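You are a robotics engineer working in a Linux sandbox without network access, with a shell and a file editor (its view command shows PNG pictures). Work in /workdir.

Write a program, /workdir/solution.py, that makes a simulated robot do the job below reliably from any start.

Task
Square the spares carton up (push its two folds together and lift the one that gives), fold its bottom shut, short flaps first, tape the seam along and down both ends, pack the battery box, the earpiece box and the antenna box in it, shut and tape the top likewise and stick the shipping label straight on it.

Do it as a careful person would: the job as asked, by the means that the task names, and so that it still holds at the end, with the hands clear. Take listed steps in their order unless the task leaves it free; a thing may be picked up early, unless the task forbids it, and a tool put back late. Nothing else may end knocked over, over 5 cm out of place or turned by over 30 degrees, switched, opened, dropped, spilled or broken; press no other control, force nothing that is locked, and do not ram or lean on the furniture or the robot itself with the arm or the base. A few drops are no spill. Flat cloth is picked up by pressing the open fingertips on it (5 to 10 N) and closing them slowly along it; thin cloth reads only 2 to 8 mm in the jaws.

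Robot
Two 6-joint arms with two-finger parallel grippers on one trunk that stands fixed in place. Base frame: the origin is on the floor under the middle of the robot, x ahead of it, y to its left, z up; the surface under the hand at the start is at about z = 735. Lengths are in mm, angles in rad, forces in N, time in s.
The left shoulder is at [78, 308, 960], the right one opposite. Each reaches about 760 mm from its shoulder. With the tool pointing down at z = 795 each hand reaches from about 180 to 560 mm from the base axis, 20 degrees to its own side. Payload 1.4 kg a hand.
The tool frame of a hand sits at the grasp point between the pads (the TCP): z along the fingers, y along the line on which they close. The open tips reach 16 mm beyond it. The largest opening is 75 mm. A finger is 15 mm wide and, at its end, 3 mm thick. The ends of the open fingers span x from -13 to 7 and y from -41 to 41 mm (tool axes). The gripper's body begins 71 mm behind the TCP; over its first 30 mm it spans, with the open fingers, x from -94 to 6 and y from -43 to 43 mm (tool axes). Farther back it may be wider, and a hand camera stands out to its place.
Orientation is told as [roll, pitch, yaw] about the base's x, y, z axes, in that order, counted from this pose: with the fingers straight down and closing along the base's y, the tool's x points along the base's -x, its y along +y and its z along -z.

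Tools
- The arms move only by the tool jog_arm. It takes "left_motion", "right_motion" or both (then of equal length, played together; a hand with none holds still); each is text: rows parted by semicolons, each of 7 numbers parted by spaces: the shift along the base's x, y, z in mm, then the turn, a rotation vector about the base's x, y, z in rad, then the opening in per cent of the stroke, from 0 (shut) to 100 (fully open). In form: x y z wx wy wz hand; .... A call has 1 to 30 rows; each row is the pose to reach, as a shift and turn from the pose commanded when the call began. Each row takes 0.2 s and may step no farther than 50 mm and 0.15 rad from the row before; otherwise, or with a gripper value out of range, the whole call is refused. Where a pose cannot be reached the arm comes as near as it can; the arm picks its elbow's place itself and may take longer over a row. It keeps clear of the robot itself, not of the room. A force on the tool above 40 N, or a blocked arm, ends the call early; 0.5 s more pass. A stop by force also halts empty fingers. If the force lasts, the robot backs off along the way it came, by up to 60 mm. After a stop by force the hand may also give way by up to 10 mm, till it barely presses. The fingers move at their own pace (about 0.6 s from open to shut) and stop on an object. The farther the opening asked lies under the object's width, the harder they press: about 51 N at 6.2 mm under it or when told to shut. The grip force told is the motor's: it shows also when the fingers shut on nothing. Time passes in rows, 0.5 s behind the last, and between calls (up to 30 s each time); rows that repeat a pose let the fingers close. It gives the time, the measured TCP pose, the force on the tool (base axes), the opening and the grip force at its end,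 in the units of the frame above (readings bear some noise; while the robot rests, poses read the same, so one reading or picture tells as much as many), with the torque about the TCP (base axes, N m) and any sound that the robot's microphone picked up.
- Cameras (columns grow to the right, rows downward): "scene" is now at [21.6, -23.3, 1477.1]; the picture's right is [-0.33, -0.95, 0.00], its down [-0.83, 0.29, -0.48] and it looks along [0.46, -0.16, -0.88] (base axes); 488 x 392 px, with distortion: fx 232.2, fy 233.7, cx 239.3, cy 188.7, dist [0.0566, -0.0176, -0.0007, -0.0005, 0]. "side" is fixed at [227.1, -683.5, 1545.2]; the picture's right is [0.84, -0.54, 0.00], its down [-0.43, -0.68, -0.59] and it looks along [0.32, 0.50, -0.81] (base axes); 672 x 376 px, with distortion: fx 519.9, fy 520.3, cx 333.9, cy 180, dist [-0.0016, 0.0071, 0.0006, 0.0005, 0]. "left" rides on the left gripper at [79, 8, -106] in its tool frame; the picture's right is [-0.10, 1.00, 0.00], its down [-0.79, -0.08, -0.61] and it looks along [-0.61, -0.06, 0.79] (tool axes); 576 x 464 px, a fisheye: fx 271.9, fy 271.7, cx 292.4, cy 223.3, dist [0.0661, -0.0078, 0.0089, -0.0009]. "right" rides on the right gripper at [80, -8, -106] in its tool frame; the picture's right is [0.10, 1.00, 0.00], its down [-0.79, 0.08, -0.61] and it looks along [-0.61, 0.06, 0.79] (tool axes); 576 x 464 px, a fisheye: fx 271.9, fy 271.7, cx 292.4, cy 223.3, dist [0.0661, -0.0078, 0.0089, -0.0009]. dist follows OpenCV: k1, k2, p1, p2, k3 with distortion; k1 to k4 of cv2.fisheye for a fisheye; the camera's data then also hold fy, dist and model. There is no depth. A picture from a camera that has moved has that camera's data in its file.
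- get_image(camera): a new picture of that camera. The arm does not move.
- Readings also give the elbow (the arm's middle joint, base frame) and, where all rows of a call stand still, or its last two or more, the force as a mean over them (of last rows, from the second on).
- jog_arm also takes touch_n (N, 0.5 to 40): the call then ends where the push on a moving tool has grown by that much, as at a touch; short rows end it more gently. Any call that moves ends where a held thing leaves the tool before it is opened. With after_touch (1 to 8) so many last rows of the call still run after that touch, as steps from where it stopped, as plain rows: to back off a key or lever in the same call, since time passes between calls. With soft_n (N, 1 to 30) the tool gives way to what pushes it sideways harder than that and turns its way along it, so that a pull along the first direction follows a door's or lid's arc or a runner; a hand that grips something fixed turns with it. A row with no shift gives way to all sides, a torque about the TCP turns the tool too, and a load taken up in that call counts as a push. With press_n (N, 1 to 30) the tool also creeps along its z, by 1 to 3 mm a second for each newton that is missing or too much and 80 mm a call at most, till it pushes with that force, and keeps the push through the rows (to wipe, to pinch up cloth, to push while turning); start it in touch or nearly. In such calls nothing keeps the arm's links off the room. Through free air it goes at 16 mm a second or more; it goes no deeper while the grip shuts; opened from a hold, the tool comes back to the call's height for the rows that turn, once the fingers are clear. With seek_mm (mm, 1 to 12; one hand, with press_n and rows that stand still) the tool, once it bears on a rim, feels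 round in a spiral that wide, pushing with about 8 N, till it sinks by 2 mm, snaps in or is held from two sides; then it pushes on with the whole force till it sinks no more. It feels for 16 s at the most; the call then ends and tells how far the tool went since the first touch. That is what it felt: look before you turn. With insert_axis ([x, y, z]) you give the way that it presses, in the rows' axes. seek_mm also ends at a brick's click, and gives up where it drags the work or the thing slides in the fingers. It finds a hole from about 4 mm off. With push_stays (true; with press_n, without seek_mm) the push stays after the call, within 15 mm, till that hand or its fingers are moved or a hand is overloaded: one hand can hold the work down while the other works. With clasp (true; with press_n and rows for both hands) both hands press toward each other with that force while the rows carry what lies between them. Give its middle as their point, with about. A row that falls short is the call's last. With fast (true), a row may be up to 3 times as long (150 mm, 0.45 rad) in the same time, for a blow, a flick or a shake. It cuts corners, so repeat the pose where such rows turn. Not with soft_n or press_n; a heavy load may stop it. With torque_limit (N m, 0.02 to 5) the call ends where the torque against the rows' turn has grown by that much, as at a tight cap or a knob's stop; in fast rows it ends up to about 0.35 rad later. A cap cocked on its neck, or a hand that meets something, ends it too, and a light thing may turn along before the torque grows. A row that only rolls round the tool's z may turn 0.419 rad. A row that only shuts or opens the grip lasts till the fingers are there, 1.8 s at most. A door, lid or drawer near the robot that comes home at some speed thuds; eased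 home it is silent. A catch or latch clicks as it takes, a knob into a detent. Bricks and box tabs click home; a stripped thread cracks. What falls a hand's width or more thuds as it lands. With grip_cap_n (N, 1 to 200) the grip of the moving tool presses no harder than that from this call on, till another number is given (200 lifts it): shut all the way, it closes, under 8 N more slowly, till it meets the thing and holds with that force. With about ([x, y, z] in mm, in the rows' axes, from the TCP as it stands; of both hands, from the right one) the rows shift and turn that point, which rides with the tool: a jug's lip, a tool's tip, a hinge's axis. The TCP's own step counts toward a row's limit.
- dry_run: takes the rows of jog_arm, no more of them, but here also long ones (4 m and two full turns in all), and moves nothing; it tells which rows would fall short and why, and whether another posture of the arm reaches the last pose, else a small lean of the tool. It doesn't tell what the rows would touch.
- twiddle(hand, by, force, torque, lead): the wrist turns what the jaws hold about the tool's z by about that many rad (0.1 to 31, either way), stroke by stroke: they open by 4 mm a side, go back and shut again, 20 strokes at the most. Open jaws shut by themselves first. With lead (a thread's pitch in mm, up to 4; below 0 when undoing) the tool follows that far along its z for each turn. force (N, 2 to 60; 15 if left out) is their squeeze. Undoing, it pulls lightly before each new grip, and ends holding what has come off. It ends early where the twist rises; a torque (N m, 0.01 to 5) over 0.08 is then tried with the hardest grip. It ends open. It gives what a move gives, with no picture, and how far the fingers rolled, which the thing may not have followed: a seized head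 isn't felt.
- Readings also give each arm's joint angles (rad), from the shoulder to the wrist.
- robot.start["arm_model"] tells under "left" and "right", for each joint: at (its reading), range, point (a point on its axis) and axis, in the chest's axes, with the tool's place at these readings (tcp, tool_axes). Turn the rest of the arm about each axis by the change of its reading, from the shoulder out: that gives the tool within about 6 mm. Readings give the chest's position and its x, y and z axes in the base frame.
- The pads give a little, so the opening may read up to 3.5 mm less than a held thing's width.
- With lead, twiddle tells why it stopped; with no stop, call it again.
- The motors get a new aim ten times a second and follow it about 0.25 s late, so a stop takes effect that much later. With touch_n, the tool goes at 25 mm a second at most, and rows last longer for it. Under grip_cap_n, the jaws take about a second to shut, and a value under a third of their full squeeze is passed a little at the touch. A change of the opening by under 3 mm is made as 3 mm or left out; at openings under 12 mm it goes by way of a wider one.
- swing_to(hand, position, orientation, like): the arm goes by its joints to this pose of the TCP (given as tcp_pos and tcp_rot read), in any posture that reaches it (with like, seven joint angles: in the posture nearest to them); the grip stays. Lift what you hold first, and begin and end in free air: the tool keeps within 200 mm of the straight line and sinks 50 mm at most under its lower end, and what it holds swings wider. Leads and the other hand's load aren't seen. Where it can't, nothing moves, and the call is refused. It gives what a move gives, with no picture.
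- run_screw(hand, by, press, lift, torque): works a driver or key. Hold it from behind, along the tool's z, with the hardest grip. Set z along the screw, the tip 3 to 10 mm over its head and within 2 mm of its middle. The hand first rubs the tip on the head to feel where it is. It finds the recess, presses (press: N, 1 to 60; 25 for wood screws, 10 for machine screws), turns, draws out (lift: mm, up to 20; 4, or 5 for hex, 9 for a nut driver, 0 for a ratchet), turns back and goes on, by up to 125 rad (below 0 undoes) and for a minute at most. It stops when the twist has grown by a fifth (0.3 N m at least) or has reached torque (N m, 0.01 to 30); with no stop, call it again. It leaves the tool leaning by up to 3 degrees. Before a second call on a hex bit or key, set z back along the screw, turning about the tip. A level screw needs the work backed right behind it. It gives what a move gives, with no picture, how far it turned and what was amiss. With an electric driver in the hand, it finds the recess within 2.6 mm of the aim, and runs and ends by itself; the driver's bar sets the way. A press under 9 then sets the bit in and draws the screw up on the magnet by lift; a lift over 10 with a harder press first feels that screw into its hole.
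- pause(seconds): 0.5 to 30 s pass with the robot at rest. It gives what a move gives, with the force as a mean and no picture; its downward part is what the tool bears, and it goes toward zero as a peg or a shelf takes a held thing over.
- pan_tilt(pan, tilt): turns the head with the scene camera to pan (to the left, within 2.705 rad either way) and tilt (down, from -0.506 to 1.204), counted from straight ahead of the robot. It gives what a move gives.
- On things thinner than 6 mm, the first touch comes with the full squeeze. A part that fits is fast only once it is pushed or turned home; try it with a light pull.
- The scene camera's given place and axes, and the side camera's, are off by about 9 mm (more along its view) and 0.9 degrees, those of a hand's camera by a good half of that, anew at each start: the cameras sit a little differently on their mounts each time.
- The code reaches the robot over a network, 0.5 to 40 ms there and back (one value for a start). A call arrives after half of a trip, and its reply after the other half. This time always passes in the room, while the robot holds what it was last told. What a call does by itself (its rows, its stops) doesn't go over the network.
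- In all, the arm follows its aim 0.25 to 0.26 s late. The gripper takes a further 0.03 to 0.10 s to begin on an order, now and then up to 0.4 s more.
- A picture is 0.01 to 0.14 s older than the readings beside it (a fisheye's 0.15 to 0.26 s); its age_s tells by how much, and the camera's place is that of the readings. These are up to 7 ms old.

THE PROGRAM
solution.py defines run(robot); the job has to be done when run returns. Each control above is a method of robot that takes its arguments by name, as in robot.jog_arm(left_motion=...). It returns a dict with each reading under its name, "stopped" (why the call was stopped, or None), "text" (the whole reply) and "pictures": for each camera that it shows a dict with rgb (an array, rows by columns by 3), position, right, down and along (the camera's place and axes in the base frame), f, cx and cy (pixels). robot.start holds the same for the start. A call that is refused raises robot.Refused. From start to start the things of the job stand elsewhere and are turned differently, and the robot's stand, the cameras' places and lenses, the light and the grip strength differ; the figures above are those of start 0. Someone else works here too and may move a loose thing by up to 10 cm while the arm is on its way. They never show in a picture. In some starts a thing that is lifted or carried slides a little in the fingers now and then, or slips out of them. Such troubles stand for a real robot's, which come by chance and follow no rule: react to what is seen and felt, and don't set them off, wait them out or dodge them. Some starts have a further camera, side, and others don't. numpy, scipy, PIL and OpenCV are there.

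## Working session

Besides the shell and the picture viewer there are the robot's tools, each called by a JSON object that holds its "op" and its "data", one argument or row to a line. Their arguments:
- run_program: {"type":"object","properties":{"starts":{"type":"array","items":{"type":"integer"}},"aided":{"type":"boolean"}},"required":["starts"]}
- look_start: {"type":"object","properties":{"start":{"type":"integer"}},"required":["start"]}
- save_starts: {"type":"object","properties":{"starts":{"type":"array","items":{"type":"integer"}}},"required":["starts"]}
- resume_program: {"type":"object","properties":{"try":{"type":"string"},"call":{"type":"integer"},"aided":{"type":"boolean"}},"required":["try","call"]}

Start 0 reads:
t: 0.0
left_tcp_pos: [282.5, 427.4, 996.5]
left_tcp_rot: [0.01, 0.005, -0.002]
left_wrist_force: [0.3, 0.1, 1.7]
left_torque: [0.01, -0.01, 0.03]
left_width: 74.9
left_grip_force: 0.0
left_joint angles: [-0.44, 0.091, 0.0, 1.667, 1.386, 1.581, -0.44]
left_elbow: [100.1, 319.1, 1223.0]
right_tcp_pos: [296.4, -154.1, 987.7]
right_tcp_rot: [0.002, 0.003, -0.004]
right_wrist_force: [-0.4, -0.3, -0.2]
right_torque: [0.01, 0.02, 0.0]
right_width: 74.9
right_grip_force: 0.0
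right_joint angles: [0.478, 0.169, 0.0, 1.611, 1.363, 1.567, 0.48]
right_elbow: [117.0, -270.2, 1219.6]
chest position: [-0.0, 0.1, 960.1]
chest axes: [[1.0, 0.0, 0.0], [0.0, 1.0, 0.0], [0.0, 0.0, 1.0]]
head pan, tilt: [-0.332, 1.066]
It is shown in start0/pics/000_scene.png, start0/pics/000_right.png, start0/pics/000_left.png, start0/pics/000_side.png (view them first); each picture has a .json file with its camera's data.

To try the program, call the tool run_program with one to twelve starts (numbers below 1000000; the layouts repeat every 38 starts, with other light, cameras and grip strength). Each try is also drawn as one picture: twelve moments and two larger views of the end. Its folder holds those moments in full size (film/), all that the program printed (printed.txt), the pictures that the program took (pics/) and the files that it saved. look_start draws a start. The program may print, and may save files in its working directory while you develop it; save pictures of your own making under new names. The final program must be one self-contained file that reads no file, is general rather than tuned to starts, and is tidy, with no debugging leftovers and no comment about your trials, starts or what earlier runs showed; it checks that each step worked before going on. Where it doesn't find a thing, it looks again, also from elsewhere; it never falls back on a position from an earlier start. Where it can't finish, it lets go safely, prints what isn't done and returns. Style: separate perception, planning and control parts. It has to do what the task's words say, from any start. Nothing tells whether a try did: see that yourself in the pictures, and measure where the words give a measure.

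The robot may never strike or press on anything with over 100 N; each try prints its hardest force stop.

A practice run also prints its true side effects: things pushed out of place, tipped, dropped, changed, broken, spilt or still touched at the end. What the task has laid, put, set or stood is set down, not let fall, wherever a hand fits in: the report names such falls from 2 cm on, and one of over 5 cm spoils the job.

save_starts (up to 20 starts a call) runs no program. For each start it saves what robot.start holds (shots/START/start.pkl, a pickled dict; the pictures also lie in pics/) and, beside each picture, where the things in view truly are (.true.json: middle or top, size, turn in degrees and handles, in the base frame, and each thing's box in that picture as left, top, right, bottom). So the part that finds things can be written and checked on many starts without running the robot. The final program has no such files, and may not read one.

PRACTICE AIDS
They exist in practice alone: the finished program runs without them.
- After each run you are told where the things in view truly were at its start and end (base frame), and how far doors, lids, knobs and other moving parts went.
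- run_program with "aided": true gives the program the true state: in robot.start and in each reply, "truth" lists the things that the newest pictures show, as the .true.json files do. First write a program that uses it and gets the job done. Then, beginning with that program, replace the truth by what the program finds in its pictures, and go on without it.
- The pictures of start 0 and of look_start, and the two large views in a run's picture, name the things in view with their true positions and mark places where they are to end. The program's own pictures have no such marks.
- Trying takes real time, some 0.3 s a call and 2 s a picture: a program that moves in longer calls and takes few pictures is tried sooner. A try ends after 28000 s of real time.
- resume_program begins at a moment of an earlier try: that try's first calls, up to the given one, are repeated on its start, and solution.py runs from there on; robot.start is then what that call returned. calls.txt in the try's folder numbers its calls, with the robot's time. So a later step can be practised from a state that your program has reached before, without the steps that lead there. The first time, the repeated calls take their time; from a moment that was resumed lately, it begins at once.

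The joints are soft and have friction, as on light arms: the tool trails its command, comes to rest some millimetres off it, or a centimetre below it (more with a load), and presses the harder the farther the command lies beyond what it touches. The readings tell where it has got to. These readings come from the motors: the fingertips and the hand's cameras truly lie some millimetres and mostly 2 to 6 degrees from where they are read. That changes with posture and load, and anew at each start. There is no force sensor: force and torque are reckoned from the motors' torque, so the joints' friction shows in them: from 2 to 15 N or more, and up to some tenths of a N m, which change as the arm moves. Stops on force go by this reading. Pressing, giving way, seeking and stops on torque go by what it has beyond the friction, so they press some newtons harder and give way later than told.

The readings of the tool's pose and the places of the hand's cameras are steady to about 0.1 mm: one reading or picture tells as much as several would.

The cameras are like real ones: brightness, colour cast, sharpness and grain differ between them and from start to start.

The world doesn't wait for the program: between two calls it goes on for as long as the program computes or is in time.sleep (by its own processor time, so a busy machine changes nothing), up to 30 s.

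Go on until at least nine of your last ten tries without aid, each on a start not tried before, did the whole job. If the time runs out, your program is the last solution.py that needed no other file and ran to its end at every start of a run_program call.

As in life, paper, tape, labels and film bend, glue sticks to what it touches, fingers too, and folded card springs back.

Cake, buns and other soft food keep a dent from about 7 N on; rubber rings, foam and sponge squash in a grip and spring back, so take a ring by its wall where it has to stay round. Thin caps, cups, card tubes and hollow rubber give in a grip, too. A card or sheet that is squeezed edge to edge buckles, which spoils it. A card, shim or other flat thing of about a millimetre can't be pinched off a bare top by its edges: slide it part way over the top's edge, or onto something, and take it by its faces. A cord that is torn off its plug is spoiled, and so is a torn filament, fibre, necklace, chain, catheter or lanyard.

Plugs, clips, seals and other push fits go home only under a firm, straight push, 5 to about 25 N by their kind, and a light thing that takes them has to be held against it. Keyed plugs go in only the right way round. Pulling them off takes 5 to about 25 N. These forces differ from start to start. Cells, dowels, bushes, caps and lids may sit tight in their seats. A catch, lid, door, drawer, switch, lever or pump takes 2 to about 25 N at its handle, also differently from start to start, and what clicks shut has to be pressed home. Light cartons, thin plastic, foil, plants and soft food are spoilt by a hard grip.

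```bash
cd /workdir; ls -laR . | head -50; cat start0/pics/*.json; nproc; free -g; python3 -c "import sys; print(sys.version)"; pip list 2>/dev/null | head -50
```

```text
.:
total 16
drwxr-xr-x  4 agent agent 4096 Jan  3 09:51 .
drwxr-xr-x 22 root  root  4096 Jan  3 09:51 ..
drwxr-xr-x  2 agent agent 4096 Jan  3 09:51 pics
drwxr-xr-x  3 agent agent 4096 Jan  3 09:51 start0

./pics:
total 8
drwxr-xr-x 2 agent agent 4096 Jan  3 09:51 .
drwxr-xr-x 4 agent agent 4096 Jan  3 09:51 ..

./start0:
total 12
drwxr-xr-x 3 agent agent 4096 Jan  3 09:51 .
drwxr-xr-x 4 agent agent 4096 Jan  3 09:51 ..
drwxr-xr-x 2 agent agent 4096 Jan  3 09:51 pics

./start0/pics:
total 1544
drwxr-xr-x 2 agent agent   4096 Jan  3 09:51 .
drwxr-xr-x 3 agent agent   4096 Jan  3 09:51 ..
-rw-r--r-- 1 agent agent    274 Jan  1  1970 000_left.json
-rw-r--r-- 1 agent agent 372874 Jan  1  1970 000_left.png
-rw-r--r-- 1 agent agent    270 Jan  1  1970 000_right.json
-rw-r--r-- 1 agent agent 397238 Jan  1  1970 000_right.png
-rw-r--r-- 1 agent agent    276 Jan  1  1970 000_scene.json
-rw-r--r-- 1 agent agent 339306 Jan  1  1970 000_scene.png
-rw-r--r-- 1 agent agent    275 Jan  1  1970 000_side.json
-rw-r--r-- 1 agent agent 440091 Jan  1  1970 000_side.png
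{"position": [204.9, 434.5, 1103.7], "right": [0.0987, 0.9951, 0.0096], "down": [0.7902, -0.0842, 0.6071], "along": [0.6049, -0.0524, -0.7946], "f": 271.9, "cx": 292.4, "cy": 223.3, "fy": 271.7, "dist": [0.0661, -0.0078, 0.0089, -0.0009], "model": "fisheye", "age_s": 0.236}{"position": [217.7, -161.4, 1094.4], "right": [-0.0944, 0.9955, 0.003], "down": [0.7889, 0.073, 0.6102], "along": [0.6072, 0.06, -0.7923], "f": 271.9, "cx": 292.4, "cy": 223.3, "fy": 271.7, "dist": [0.0661, -0.0078, 0.0089, -0.0009], "model": "fisheye", "age_s": 0.221}{"position": [21.6, -23.3, 1477.1], "right": [-0.3264, -0.9452, 0.0], "down": [-0.8275, 0.2857, -0.4833], "along": [0.4568, -0.1577, -0.8755], "f": 232.2, "cx": 239.3, "cy": 188.7, "fy": 233.7, "dist": [0.0566, -0.0176, -0.0007, -0.0005, 0], "model": "radial", "age_s": 0.025}{"position": [227.1, -683.5, 1545.2], "right": [0.8441, -0.5361, 0.0], "down": [-0.4331, -0.6819, -0.5895], "along": [0.3161, 0.4976, -0.8078], "f": 519.9, "cx": 333.9, "cy": 180.0, "fy": 520.3, "dist": [-0.0016, 0.0071, 0.0006, 0.0005, 0], "model": "radial", "age_s": 0.102}2
               total        used        free      shared  buff/cache   available
Mem:               3           0           3           0           0           3
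Swap:              0           0           0
3.13.15 (main, Aug  5 2026, 12:25:43) [GCC 15.3.0]
```

View /workdir/start0/pics/000_scene.png

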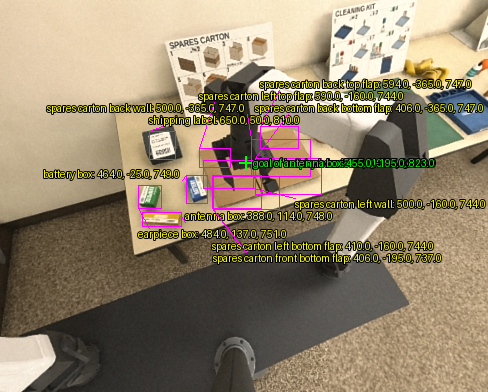

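View /workdir/start0/pics/000_side.png

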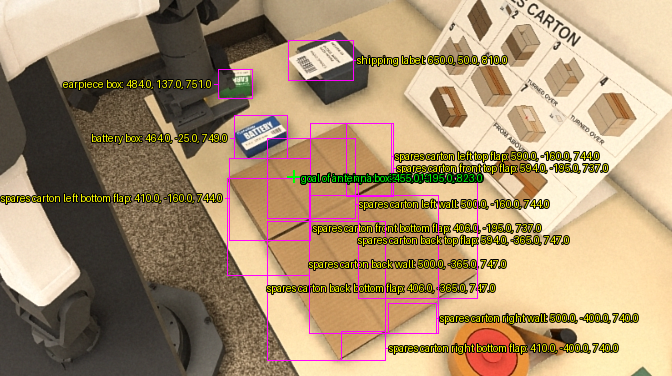

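View /workdir/start0/pics/000_left.png

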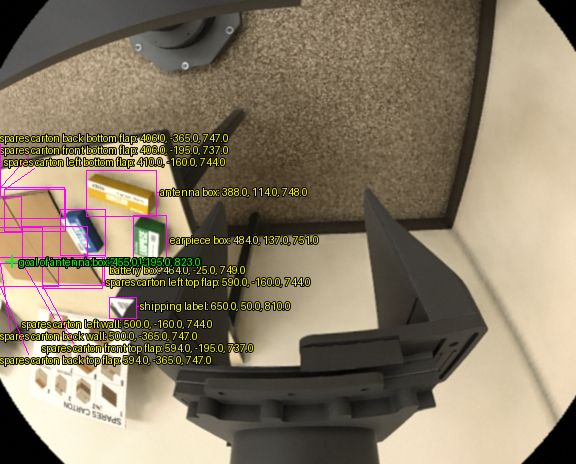

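View /workdir/start0/pics/000_right.png

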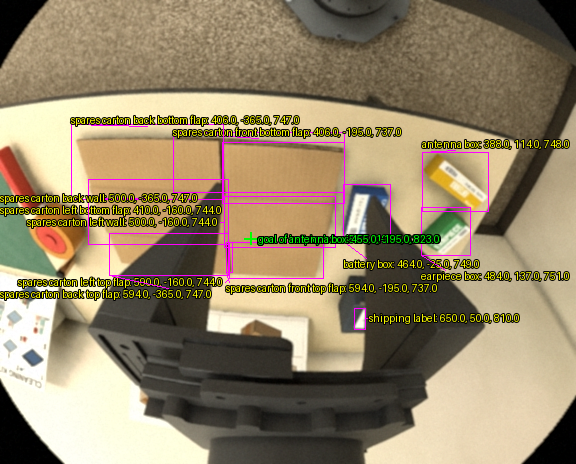

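{"op": "save_starts", "data": {
  "starts": [0,1,2,3,4,5,6,7,8,9,10,11,12,13,14,15,16,17,18,19]
}}

```text
shots/0: start.pkl, pics/000_scene.true.json, pics/000_right.true.json, pics/000_left.true.json, pics/000_side.true.json
shots/1: start.pkl, pics/000_scene.true.json, pics/000_right.true.json, pics/000_left.true.json, pics/000_side.true.json
shots/2: start.pkl, pics/000_scene.true.json, pics/000_right.true.json, pics/000_left.true.json, pics/000_side.true.json
shots/3: start.pkl, pics/000_scene.true.json, pics/000_right.true.json, pics/000_left.true.json, pics/000_side.true.json
shots/4: start.pkl, pics/000_scene.true.json, pics/000_right.true.json, pics/000_left.true.json, pics/000_side.true.json
shots/5: start.pkl, pics/000_scene.true.json, pics/000_right.true.json, pics/000_left.true.json, pics/000_side.true.json
shots/6: start.pkl, pics/000_scene.true.json, pics/000_right.true.json, pics/000_left.true.json, pics/000_side.true.json
shots/7: start.pkl, pics/000_scene.true.json, pics/000_right.true.json, pics/000_left.true.json, pics/000_side.true.json
shots/8: start.pkl, pics/000_scene.true.json, pics/000_right.true.json, pics/000_left.true.json, pics/000_side.true.json
shots/9: start.pkl, pics/000_scene.true.json, pics/000_right.true.json, pics/000_left.true.json, pics/000_side.true.json
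shots/10: start.pkl, pics/000_scene.true.json, pics/000_right.true.json, pics/000_left.true.json, pics/000_side.true.json
shots/11: start.pkl, pics/000_scene.true.json, pics/000_right.true.json, pics/000_left.true.json, pics/000_side.true.json
shots/12: start.pkl, pics/000_scene.true.json, pics/000_right.true.json, pics/000_left.true.json, pics/000_side.true.json
shots/13: start.pkl, pics/000_scene.true.json, pics/000_right.true.json, pics/000_left.true.json, pics/000_side.true.json
shots/14: start.pkl, pics/000_scene.true.json, pics/000_right.true.json, pics/000_left.true.json, pics/000_side.true.json
shots/15: start.pkl, pics/000_scene.true.json, pics/000_right.true.json, pics/000_left.true.json, pics/000_side.true.json
shots/16: start.pkl, pics/000_scene.true.json, pics/000_right.true.json, pics/000_left.true.json, pics/000_side.true.json
shots/17: start.pkl, pics/000_scene.true.json, pics/000_right.true.json, pics/000_left.true.json, pics/000_side.true.json
shots/18: start.pkl, pics/000_scene.true.json, pics/000_right.true.json, pics/000_left.true.json, pics/000_side.true.json
shots/19: start.pkl, pics/000_scene.true.json, pics/000_right.true.json, pics/000_left.true.json, pics/000_side.true.json
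```

{"op": "save_starts", "data": {
  "starts": [20,21,22,23,24,25,26,27,28,29,30,31,32,33,34,35,36,37]
}}

```text
shots/20: start.pkl, pics/000_scene.true.json, pics/000_right.true.json, pics/000_left.true.json, pics/000_side.true.json
shots/21: start.pkl, pics/000_scene.true.json, pics/000_right.true.json, pics/000_left.true.json, pics/000_side.true.json
shots/22: start.pkl, pics/000_scene.true.json, pics/000_right.true.json, pics/000_left.true.json, pics/000_side.true.json
shots/23: start.pkl, pics/000_scene.true.json, pics/000_right.true.json, pics/000_left.true.json, pics/000_side.true.json
shots/24: start.pkl, pics/000_scene.true.json, pics/000_right.true.json, pics/000_left.true.json, pics/000_side.true.json
shots/25: start.pkl, pics/000_scene.true.json, pics/000_right.true.json, pics/000_left.true.json, pics/000_side.true.json
shots/26: start.pkl, pics/000_scene.true.json, pics/000_right.true.json, pics/000_left.true.json, pics/000_side.true.json
shots/27: start.pkl, pics/000_scene.true.json, pics/000_right.true.json, pics/000_left.true.json, pics/000_side.true.json
shots/28: start.pkl, pics/000_scene.true.json, pics/000_right.true.json, pics/000_left.true.json, pics/000_side.true.json
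shots/29: start.pkl, pics/000_scene.true.json, pics/000_right.true.json, pics/000_left.true.json, pics/000_side.true.json
shots/30: start.pkl, pics/000_scene.true.json, pics/000_right.true.json, pics/000_left.true.json, pics/000_side.true.json
shots/31: start.pkl, pics/000_scene.true.json, pics/000_right.true.json, pics/000_left.true.json, pics/000_side.true.json
shots/32: start.pkl, pics/000_scene.true.json, pics/000_right.true.json, pics/000_left.true.json, pics/000_side.true.json
shots/33: start.pkl, pics/000_scene.true.json, pics/000_right.true.json, pics/000_left.true.json, pics/000_side.true.json
shots/34: start.pkl, pics/000_scene.true.json, pics/000_right.true.json, pics/000_left.true.json, pics/000_side.true.json
shots/35: start.pkl, pics/000_scene.true.json, pics/000_right.true.json, pics/000_left.true.json, pics/000_side.true.json
shots/36: start.pkl, pics/000_scene.true.json, pics/000_right.true.json, pics/000_left.true.json, pics/000_side.true.json
shots/37: start.pkl, pics/000_scene.true.json, pics/000_right.true.json, pics/000_left.true.json, pics/000_side.true.json
```

```bash
cd /workdir; ls shots/0 shots/0/pics; cat shots/0/pics/000_side.true.json; echo; python3 -c "
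import pickle
d=pickle.load(open('shots/0/start.pkl','rb'))
for k,v in d.items():
    if k=='pictures':
        for c,p in v.items(): print(c,{a:(b if a!='rgb' else b.shape) for a,b in p.items()})
    else: print(k,repr(v))
"; python3 -c "
import numpy,scipy,cv2,PIL; print(numpy.__version__,scipy.__version__,cv2.__version__,PIL.__version__)
import importlib
for m in ['matplotlib','sklearn','torch','mujoco','numba']:
    try: importlib.import_module(m); print(m,'ok')
    except Exception as e: print(m,'no')
"; which gcc
```

```text
shots/0:
pics
start.pkl

shots/0/pics:
000_left.json
000_left.png
000_left.true.json
000_right.json
000_right.png
000_right.true.json
000_scene.json
000_scene.png
000_scene.true.json
000_side.json
000_side.png
000_side.true.json
{"time_s": 0.0, "things": [{"name": "battery box", "centre": [464.0, -25.0, 749.0], "size": [90.0, 52.0, 28.0], "yaw": 2.0, "tilt": 0, "foot_top_z": [735.0, 763.0], "box": [234, 115, 287, 158]}, {"name": "spares carton inside", "top": [455.0, -195.0, 823.0], "size": [228.0, 158.0], "yaw": -90.0}, {"name": "earpiece box", "centre": [484.0, 137.0, 751.0], "size": [70.0, 50.0, 32.0], "yaw": 156.0, "tilt": 0, "foot_top_z": [735.0, 767.0], "box": [218, 69, 252, 98]}, {"name": "antenna box", "centre": [388.0, 114.0, 748.0], "size": [120.0, 34.0, 26.0], "yaw": -113.0, "tilt": 0, "foot_top_z": [735.0, 761.0]}, {"name": "shipping label", "centre": [650.0, 50.0, 810.0], "size": [76.0, 114.0, 0.0], "yaw": -90.0, "tilt": 0, "foot_top_z": [809.0, 811.0], "box": [288, 40, 353, 80]}, {"name": "spares carton left bottom flap", "centre": [410.0, -160.0, 744.0], "handles": [[375.0, -187.0, 745.0]], "moves": "turns", "axis": [0.0, -1.0, 0.03], "pivot": [453.0, -160.0, 744.0], "now": 0.0, "shut_open": [90.0, 0.0], "box": [229, 158, 310, 240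]}, {"name": "spares carton front bottom flap", "centre": [406.0, -195.0, 737.0], "handles": [[371.0, -156.0, 737.0]], "moves": "turns", "axis": [0.0, 1.0, 0.0], "pivot": [449.0, -195.0, 737.0], "now": 0.0, "shut_open": [90.0, 0.0], "box": [227, 178, 309, 275]}, {"name": "spares carton left wall", "centre": [500.0, -160.0, 744.0], "moves": "turns", "axis": [-1.0, 0.0, 0.0], "pivot": [500.0, -245.0, 745.0], "now": 2.0, "shut_open": [90.0, 0.0], "box": [267, 138, 355, 218]}, {"name": "spares carton back bottom flap", "centre": [406.0, -365.0, 747.0], "handles": [[371.0, -404.0, 747.0]], "moves": "turns", "axis": [0.0, -1.0, 0.0], "pivot": [449.0, -365.0, 747.0], "now": 0.0, "shut_open": [90.0, 0.0], "box": [267, 221, 385, 360]}, {"name": "spares carton right bottom flap", "centre": [410.0, -400.0, 740.0], "handles": [[375.0, -373.0, 739.0]], "moves": "turns", "axis": [0.0, 1.0, -0.03], "pivot": [453.0, -400.0, 740.0], "now": -0.0, "shut_open": [90.0, 0.0], "box": [341, 331, 385, 360]}, {"name": "spares carton back wall", "centre": [500.0, -365.0, 747.0], "moves": "turns", "axis": [-1.0, 0.0, 0.0], "pivot": [500.0, -485.0, 745.0], "now": 178.0, "shut_open": [90.0, 0.0], "box": [309, 195, 438, 333]}, {"name": "spares carton left top flap", "centre": [590.0, -160.0, 744.0], "handles": [[625.0, -160.0, 744.0]], "moves": "turns", "axis": [0.0, 1.0, -0.03], "pivot": [547.0, -160.0, 744.0], "now": 0.0, "shut_open": [90.0, 0.0], "box": [310, 123, 391, 195]}, {"name": "spares carton front top flap", "centre": [594.0, -195.0, 737.0], "handles": [[629.0, -195.0, 737.0]], "moves": "turns", "axis": [0.0, -1.0, 0.0], "pivot": [551.0, -195.0, 737.0], "now": 0.0, "shut_open": [90.0, 0.0], "box": [346, 123, 393, 196]}, {"name": "spares carton right wall", "centre": [500.0, -400.0, 740.0],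 "moves": "turns", "axis": [-1.0, 0.0, 0.0], "pivot": [500.0, -315.0, 738.0], "now": 2.0, "shut_open": [90.0, 0.0], "box": [388, 303, 436, 333]}, {"name": "spares carton back top flap", "centre": [594.0, -365.0, 747.0], "handles": [[629.0, -365.0, 747.0]], "moves": "turns", "axis": [0.0, 1.0, 0.0], "pivot": [551.0, -365.0, 747.0], "now": 0.0, "shut_open": [90.0, 0.0], "box": [358, 177, 477, 298]}]}
stopped None
text 't: 0.0\nleft_tcp_pos: [282.5, 427.4, 996.5]\nleft_tcp_rot: [0.01, 0.005, -0.002]\nleft_wrist_force: [0.3, 0.1, 1.7]\nleft_torque: [0.01, -0.01, 0.03]\nleft_width: 74.9\nleft_grip_force: 0.0\nleft_joint angles: [-0.44, 0.091, 0.0, 1.667, 1.386, 1.581, -0.44]\nleft_elbow: [100.1, 319.1, 1223.0]\nright_tcp_pos: [296.4, -154.1, 987.7]\nright_tcp_rot: [0.002, 0.003, -0.004]\nright_wrist_force: [-0.4, -0.3, -0.2]\nright_torque: [0.01, 0.02, 0.0]\nright_width: 74.9\nright_grip_force: 0.0\nright_joint angles: [0.478, 0.169, 0.0, 1.611, 1.363, 1.567, 0.48]\nright_elbow: [117.0, -270.2, 1219.6]\nchest position: [-0.0, 0.1, 960.1]\nchest axes: [[1.0, 0.0, 0.0], [0.0, 1.0, 0.0], [0.0, 0.0, 1.0]]\nhead pan, tilt: [-0.332, 1.066]'
t 0.0
left_tcp_pos [282.5, 427.4, 996.5]
left_tcp_rot [0.01, 0.005, -0.002]
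left_wrist_force [0.3, 0.1, 1.7]
left_torque [0.01, -0.01, 0.03]
left_width 74.9
left_grip_force 0.0
left_joint angles [-0.44, 0.091, 0.0, 1.667, 1.386, 1.581, -0.44]
left_elbow [100.1, 319.1, 1223.0]
right_tcp_pos [296.4, -154.1, 987.7]
right_tcp_rot [0.002, 0.003, -0.004]
right_wrist_force [-0.4, -0.3, -0.2]
right_torque [0.01, 0.02, 0.0]
right_width 74.9
right_grip_force 0.0
right_joint angles [0.478, 0.169, 0.0, 1.611, 1.363, 1.567, 0.48]
right_elbow [117.0, -270.2, 1219.6]
chest position [-0.0, 0.1, 960.1]
chest axes [[1.0, 0.0, 0.0], [0.0, 1.0, 0.0], [0.0, 0.0, 1.0]]
head pan, tilt [-0.332, 1.066]
scene {'position': array([  21.6,  -23.3, 1477.1]), 'right': array([-0.3264, -0.9452,  0.    ]), 'down': array([-0.8275,  0.2857, -0.4833]), 'along': array([ 0.4568, -0.1577, -0.8755]), 'f': 232.2, 'cx': 239.3, 'cy': 188.7, 'fy': 233.7, 'dist': array([ 0.0566, -0.0176, -0.0007, -0.0005,  0.    ]), 'model': 'radial', 'age_s': 0.025, 'rgb': (392, 488, 3)}
right {'position': array([ 217.7, -161.4, 1094.4]), 'right': array([-0.0944,  0.9955,  0.003 ]), 'down': array([0.7889, 0.073 , 0.6102]), 'along': array([ 0.6072,  0.06  , -0.7923]), 'f': 271.9, 'cx': 292.4, 'cy': 223.3, 'fy': 271.7, 'dist': array([ 0.0661, -0.0078,  0.0089, -0.0009]), 'model': 'fisheye', 'age_s': 0.221, 'rgb': (464, 576, 3)}
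left {'position': array([ 204.9,  434.5, 1103.7]), 'right': array([0.0987, 0.9951, 0.0096]), 'down': array([ 0.7902, -0.0842,  0.6071]), 'along': array([ 0.6049, -0.0524, -0.7946]), 'f': 271.9, 'cx': 292.4, 'cy': 223.3, 'fy': 271.7, 'dist': array([ 0.0661, -0.0078,  0.0089, -0.0009]), 'model': 'fisheye', 'age_s': 0.236, 'rgb': (464, 576, 3)}
side {'position': array([ 227.1, -683.5, 1545.2]), 'right': array([ 0.8441, -0.5361,  0.    ]), 'down': array([-0.4331, -0.6819, -0.5895]), 'along': array([ 0.3161,  0.4976, -0.8078]), 'f': 519.9, 'cx': 333.9, 'cy': 180.0, 'fy': 520.3, 'dist': array([-0.0016,  0.0071,  0.0006,  0.0005,  0.    ]), 'model': 'radial', 'age_s': 0.102, 'rgb': (376, 672, 3)}
arm_model {'left': {'at': [-0.43947, 0.09041, 0.0, 1.66627, 1.38579, 1.58197, -0.44052], 'range': [[-2.58309, 3.01942], [-1.53589, 2.05949], [0.0, 0.0], [0.03491, 3.05433], [-1.53589, 1.53589], [0.03491, 3.10669], [-2.05949, 2.05949]], 'point': [[60.0, 300.0, -40.9], [78.1, 308.5, 0.0], [78.1, 308.5, 0.0], [99.7, 318.6, 262.9], [327.6, 425.8, 276.6], [363.3, 442.6, 202.6], [327.4, 426.1, 167.3]], 'axis': [[0.0, 0.0, -1.0], [-0.4254, 0.905, 0.0], [0.0, 0.0, 0.0], [-0.4254, 0.905, 0.0], [-0.4254, 0.905, 0.0], [0.905, 0.4254, -0.0008], [0.0055, -0.0097, 0.9999]], 'slides': [False, False, False, False, False, False, False], 'tcp': [282.6, 427.4, 36.6], 'tool_axes': [[-1.0, 0.0011, 0.0055], [0.0012, 1.0, 0.0097], [-0.0055, 0.0097, -0.9999]]}, 'right': {'at': [0.4777, 0.1686, 0.0, 1.61181, 1.36293, 1.56748, 0.48084], 'range': [[-2.58309, 3.01942], [-1.53589, 2.05949], [0.0, 0.0], [0.03491, 3.05433], [-1.53589, 1.53589], [0.03491, 3.10669], [-2.05949, 2.05949]], 'point': [[60.0, -300.0, -40.9], [77.7, -290.8, 0.0], [77.7, -290.8, 0.0], [117.1, -270.4, 260.3], [341.0, -154.5, 268.0], [376.0, -136.4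, 193.9], [340.8, -154.5, 158.7]], 'axis': [[0.0, 0.0, 1.0], [-0.4598, 0.888, 0.0], [0.0, 0.0, 0.0], [-0.4598, 0.888, 0.0], [-0.4598, 0.888, 0.0], [-0.888, -0.4598, 0.0016], [-0.003, 0.0023, -1.0]], 'slides': [False, False, False, False, False, False, False], 'tcp': [296.4, -154.1, 27.8], 'tool_axes': [[-1.0, 0.003, 0.003], [0.003, 1.0, 0.0022], [-0.003, 0.0023, -1.0]]}}
2.3.5 1.16.1 4.12.0 12.3.0
matplotlib no
sklearn no
torch no
mujoco ok
numba nowhich: no gcc in (/usr/local/sbin:/usr/local/bin:/usr/sbin:/usr/bin:/sbin:/bin)
```

```bash
cd /workdir; mkdir -p dev v; cat > dev/mont.py <<'E'
import sys,cv2,numpy as np
def mont(files,out,cols=3,scale=1.0,labels=None):
    ims=[cv2.imread(f) if isinstance(f,str) else f for f in files]
    ims=[cv2.resize(i,None,fx=scale,fy=scale,interpolation=cv2.INTER_AREA if scale<1 else cv2.INTER_CUBIC) for i in ims]
    h=max(i.shape[0] for i in ims); w=max(i.shape[1] for i in ims)
    rows=(len(ims)+cols-1)//cols
    M=np.zeros((rows*h,cols*w,3),np.uint8)
    for k,i in enumerate(ims):
        y,x=k//cols*h,k%cols*w
        M[y:y+i.shape[0],x:x+i.shape[1]]=i
        t=labels[k] if labels else (files[k].split('/')[-1][:-4] if isinstance(files[k],str) else str(k))
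        cv2.putText(M,t,(x+4,y+14),cv2.FONT_HERSHEY_SIMPLEX,0.5,(0,0,0),3)
        cv2.putText(M,t,(x+4,y+14),cv2.FONT_HERSHEY_SIMPLEX,0.5,(0,255,255),1)
    cv2.imwrite(out,M)
if __name__=='__main__':
    mont(sys.argv[4:],sys.argv[1],int(sys.argv[2]),float(sys.argv[3]))
E
python3 -c "
import sys; sys.path.insert(0,'dev')
from mont import *
mont([f'shots/{i}/pics/000_side.png' for i in range(9)],'v/a.png',3,0.9,[str(i) for i in range(9)])
mont([f'shots/{i}/pics/000_scene.png' for i in range(9)],'v/b.png',3,1.2,[str(i) for i in range(9)])
"
```

```text
(no output)
```

View /workdir/v/a.png

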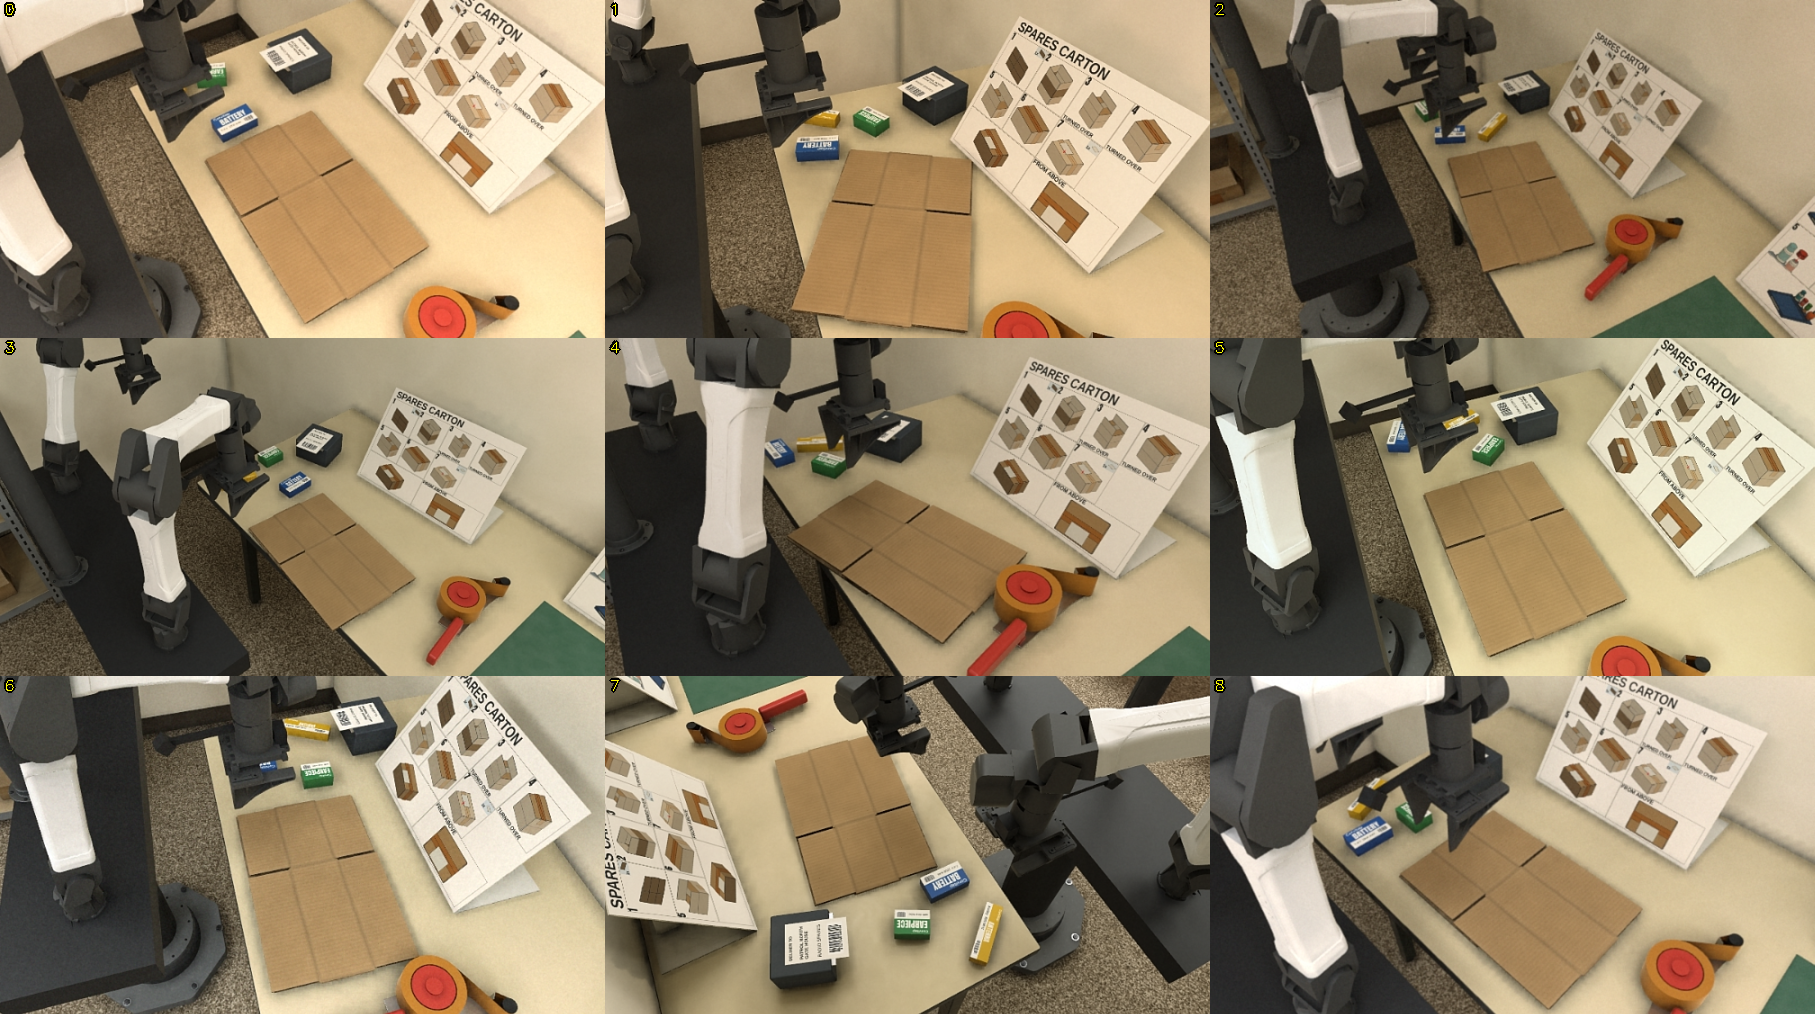

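View /workdir/v/b.png

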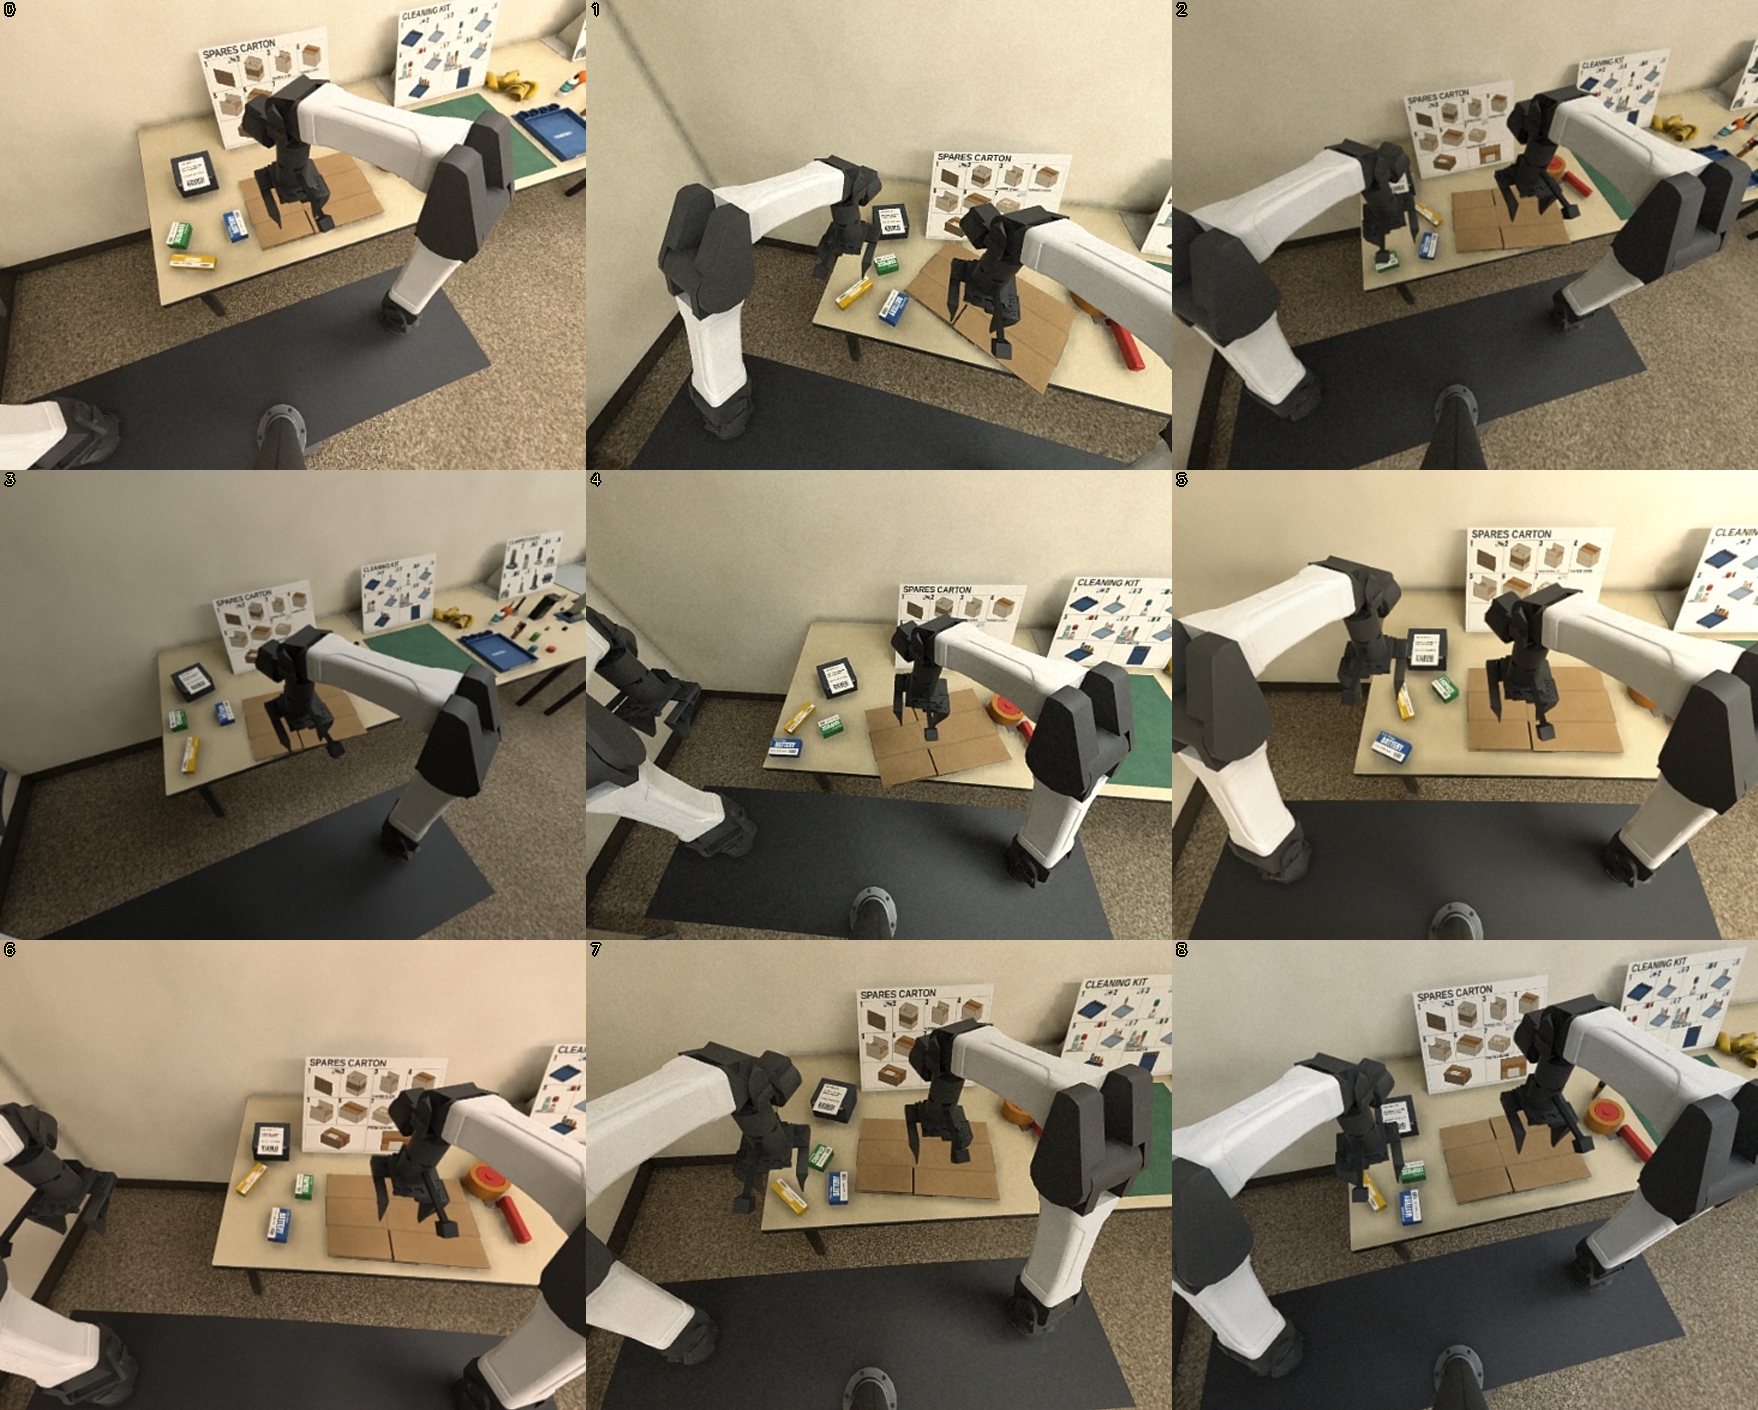

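```bash
cd /workdir; python3 -c "
import cv2
a=cv2.imread('shots/1/pics/000_side.png')[10:310,380:672]
b=cv2.imread('shots/5/pics/000_side.png')[0:300,380:672]
import numpy as np
cv2.imwrite('v/a.png',cv2.resize(np.hstack([a,b]),None,fx=3,fy=3,interpolation=cv2.INTER_LANCZOS4))
"
python3 - <<'E'
import json,glob,pickle,os
names=set()
for i in range(38):
    T={}
    for f in glob.glob(f'shots/{i}/pics/*.true.json'):
        for t in json.load(open(f))['things']: T[t['name']]=t
    names|=set(T)
    d=pickle.load(open(f'shots/{i}/start.pkl','rb'))
    def s(n):
        t=T.get(n)
        if not t: return '-'
        c=t.get('centre',t.get('top'))
        return '(%d,%d,%d|%s)'%(*c,int(t['yaw']) if 'yaw' in t else '')
    print(i,'side' in d['pictures'],'ins',s('spares carton inside'),T['spares carton inside']['size'],'bat',s('battery box'),'ear',s('earpiece box'),'ant',s('antenna box'),'lab',s('shipping label'),[ (n,s(n)) for n in T if 'gun' in n or 'tape' in n])
print(names)
E
```

```text
0 True ins (455,-195,823|-90) [228.0, 158.0] bat (464,-25,749|2) ear (484,137,751|156) ant (388,114,748|-113) lab (650,50,810|-90) []
1 True ins (483,-117,823|-118) [228.0, 158.0] bat (393,47,749|164) ear (531,100,751|120) ant (410,171,748|145) lab (673,112,810|-71) []
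2 True ins (425,-229,823|-99) [228.0, 158.0] bat (399,-10,749|-22) ear (375,135,751|-84) ant (530,-31,748|-146) lab (665,59,810|-88) []
3 True ins (492,-181,823|-95) [228.0, 158.0] bat (631,-2,749|3) ear (654,159,751|-179) ant (502,131,748|165) lab (776,73,810|-72) []
4 True ins (336,-92,823|-73) [228.0, 158.0] bat (313,308,749|-88) ear (397,179,751|120) ant (423,290,748|-28) lab (558,172,810|-64) []
5 True ins (405,-145,823|-90) [228.0, 158.0] bat (317,175,749|-114) ear (499,41,751|-142) ant (459,160,748|20) lab (600,100,810|-90) []
6 True ins (427,-203,823|-91) [228.0, 158.0] bat (416,49,749|176) ear (546,-18,751|176) ant (567,146,748|-29) lab (679,94,810|-89) []
7 True ins (472,-109,823|-98) [228.0, 158.0] bat (405,62,749|-1) ear (508,115,751|-28) ant (386,197,748|42) lab (688,81,810|-109) []
8 True ins (405,-195,823|-90) [228.0, 158.0] bat (331,51,749|-3) ear (438,29,751|89) ant (401,153,748|-157) lab (600,50,810|-90) []
9 True ins (385,-121,823|-66) [228.0, 158.0] bat (307,153,749|-84) ear (514,145,751|52) ant (501,250,748|180) lab (639,116,810|-74) [('red tape gun', '(494,-480,764|19)')]
10 True ins (455,-145,823|-90) [228.0, 158.0] bat (395,60,749|0) ear (520,89,751|39) ant (380,157,748|-27) lab (650,100,810|-90) []
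11 True ins (430,-199,823|-92) [228.0, 158.0] bat (440,-18,749|174) ear (542,96,751|19) ant (455,97,748|-101) lab (636,9,810|-88) []
12 True ins (418,-168,823|-105) [228.0, 158.0] bat (496,35,749|48) ear (590,124,751|93) ant (365,77,748|159) lab (603,3,810|-95) []
13 True ins (446,-216,823|-110) [228.0, 158.0] bat (403,66,749|146) ear (523,9,751|-160) ant (650,102,748|-4) lab (654,-9,810|-105) []
14 True ins (405,-95,823|-90) [228.0, 158.0] bat (361,78,749|-26) ear (301,179,751|46) ant (401,253,748|-83) lab (600,150,810|-90) []
15 True ins (404,-150,823|-5) [228.0, 158.0] bat (398,149,749|-104) ear (457,266,751|28) ant (347,303,748|59) lab (592,280,810|-105) []
16 True ins (331,-148,823|-64) [228.0, 158.0] bat (467,142,749|-66) ear (465,250,751|-78) ant (334,143,748|19) lab (638,123,810|-70) []
17 True ins (400,-140,823|-105) [228.0, 158.0] bat (332,86,749|-59) ear (467,72,751|-9) ant (459,176,748|-180) lab (628,126,810|-61) []
18 True ins (471,-259,823|-92) [228.0, 158.0] bat (454,-61,749|-18) ear (604,-65,751|-56) ant (442,84,748|110) lab (718,52,810|-73) []
19 True ins (376,-142,823|-84) [228.0, 158.0] bat (276,40,749|-165) ear (465,57,751|20) ant (415,178,748|-32) lab (576,100,810|-69) []
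20 True ins (373,-147,823|-83) [228.0, 158.0] bat (487,196,749|176) ear (365,75,751|65) ant (625,212,748|32) lab (577,85,810|-102) []
21 True ins (367,-287,823|-59) [228.0, 158.0] bat (372,123,749|168) ear (294,-25,751|-20) ant (491,-24,748|107) lab (626,75,810|-86) [('red tape gun', '(515,-600,764|15)')]
22 True ins (345,-176,823|-84) [228.0, 158.0] bat (391,19,749|104) ear (530,144,751|-97) ant (401,154,748|104) lab (634,22,810|-104) []
23 True ins (355,-95,823|-90) [228.0, 158.0] bat (295,110,749|0) ear (443,87,751|-73) ant (368,259,748|5) lab (550,150,810|-90) [('red tape gun', '(414,-516,764|10)')]
24 True ins (405,-195,823|-90) [228.0, 158.0] bat (461,121,749|-107) ear (509,-30,751|95) ant (310,107,748|128) lab (600,50,810|-90) []
25 True ins (341,-210,823|-78) [228.0, 158.0] bat (434,163,749|146) ear (438,7,751|-88) ant (310,36,748|-66) lab (594,106,810|-94) [('red tape gun', '(486,-557,764|4)')]
26 True ins (455,-195,823|-90) [228.0, 158.0] bat (347,57,749|64) ear (548,-11,751|-172) ant (541,149,748|157) lab (650,50,810|-90) []
27 True ins (355,-195,823|-90) [228.0, 158.0] bat (413,-3,749|-147) ear (492,173,751|6) ant (275,130,748|-44) lab (550,50,810|-90) []
28 True ins (389,-129,823|-75) [228.0, 158.0] bat (319,130,749|-111) ear (474,83,751|-88) ant (442,235,748|-121) lab (645,165,810|-118) []
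29 True ins (430,-103,823|-81) [228.0, 158.0] bat (420,120,749|82) ear (531,117,751|64) ant (405,250,748|76) lab (672,184,810|-61) []
30 True ins (336,-175,823|-68) [228.0, 158.0] bat (296,178,749|-69) ear (503,56,751|-156) ant (541,182,748|-9) lab (608,64,810|-103) []
31 True ins (466,-138,823|-90) [228.0, 158.0] bat (592,181,749|49) ear (577,54,751|-124) ant (447,90,748|91) lab (727,145,810|-81) []
32 True ins (411,-93,823|-75) [228.0, 158.0] bat (412,124,749|-50) ear (558,122,751|125) ant (470,230,748|18) lab (674,203,810|-104) []
33 True ins (455,-245,823|-90) [228.0, 158.0] bat (371,110,749|52) ear (551,-76,751|65) ant (493,76,748|120) lab (650,0,810|-90) []
34 True ins (402,-220,823|-91) [228.0, 158.0] bat (378,4,749|106) ear (489,42,751|53) ant (380,157,748|142) lab (611,47,810|-66) []
35 True ins (316,-95,823|-82) [228.0, 158.0] bat (339,114,749|107) ear (393,228,751|94) ant (500,185,748|65) lab (641,160,810|-106) []
36 True ins (378,-194,823|-78) [228.0, 158.0] bat (314,139,749|-75) ear (420,17,751|-120) ant (461,172,748|36) lab (598,159,810|-95) []
37 True ins (296,-131,823|-86) [228.0, 158.0] bat (299,106,749|27) ear (467,172,751|49) ant (343,222,748|-161) lab (602,131,810|-108) []
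{'spares carton back wall', 'earpiece box', 'leaflet', 'shipping label', 'spares carton back bottom flap', 'spares carton right wall', 'spares carton left bottom flap', 'spares carton back top flap', 'spares carton front top flap', 'spares carton right bottom flap', 'battery box', 'spares carton front bottom flap', 'spares carton right top flap', 'label feeder', 'spares carton left top flap', 'spares carton inside', 'red tape gun', 'spares carton', 'spares carton left wall', 'antenna box'}
```

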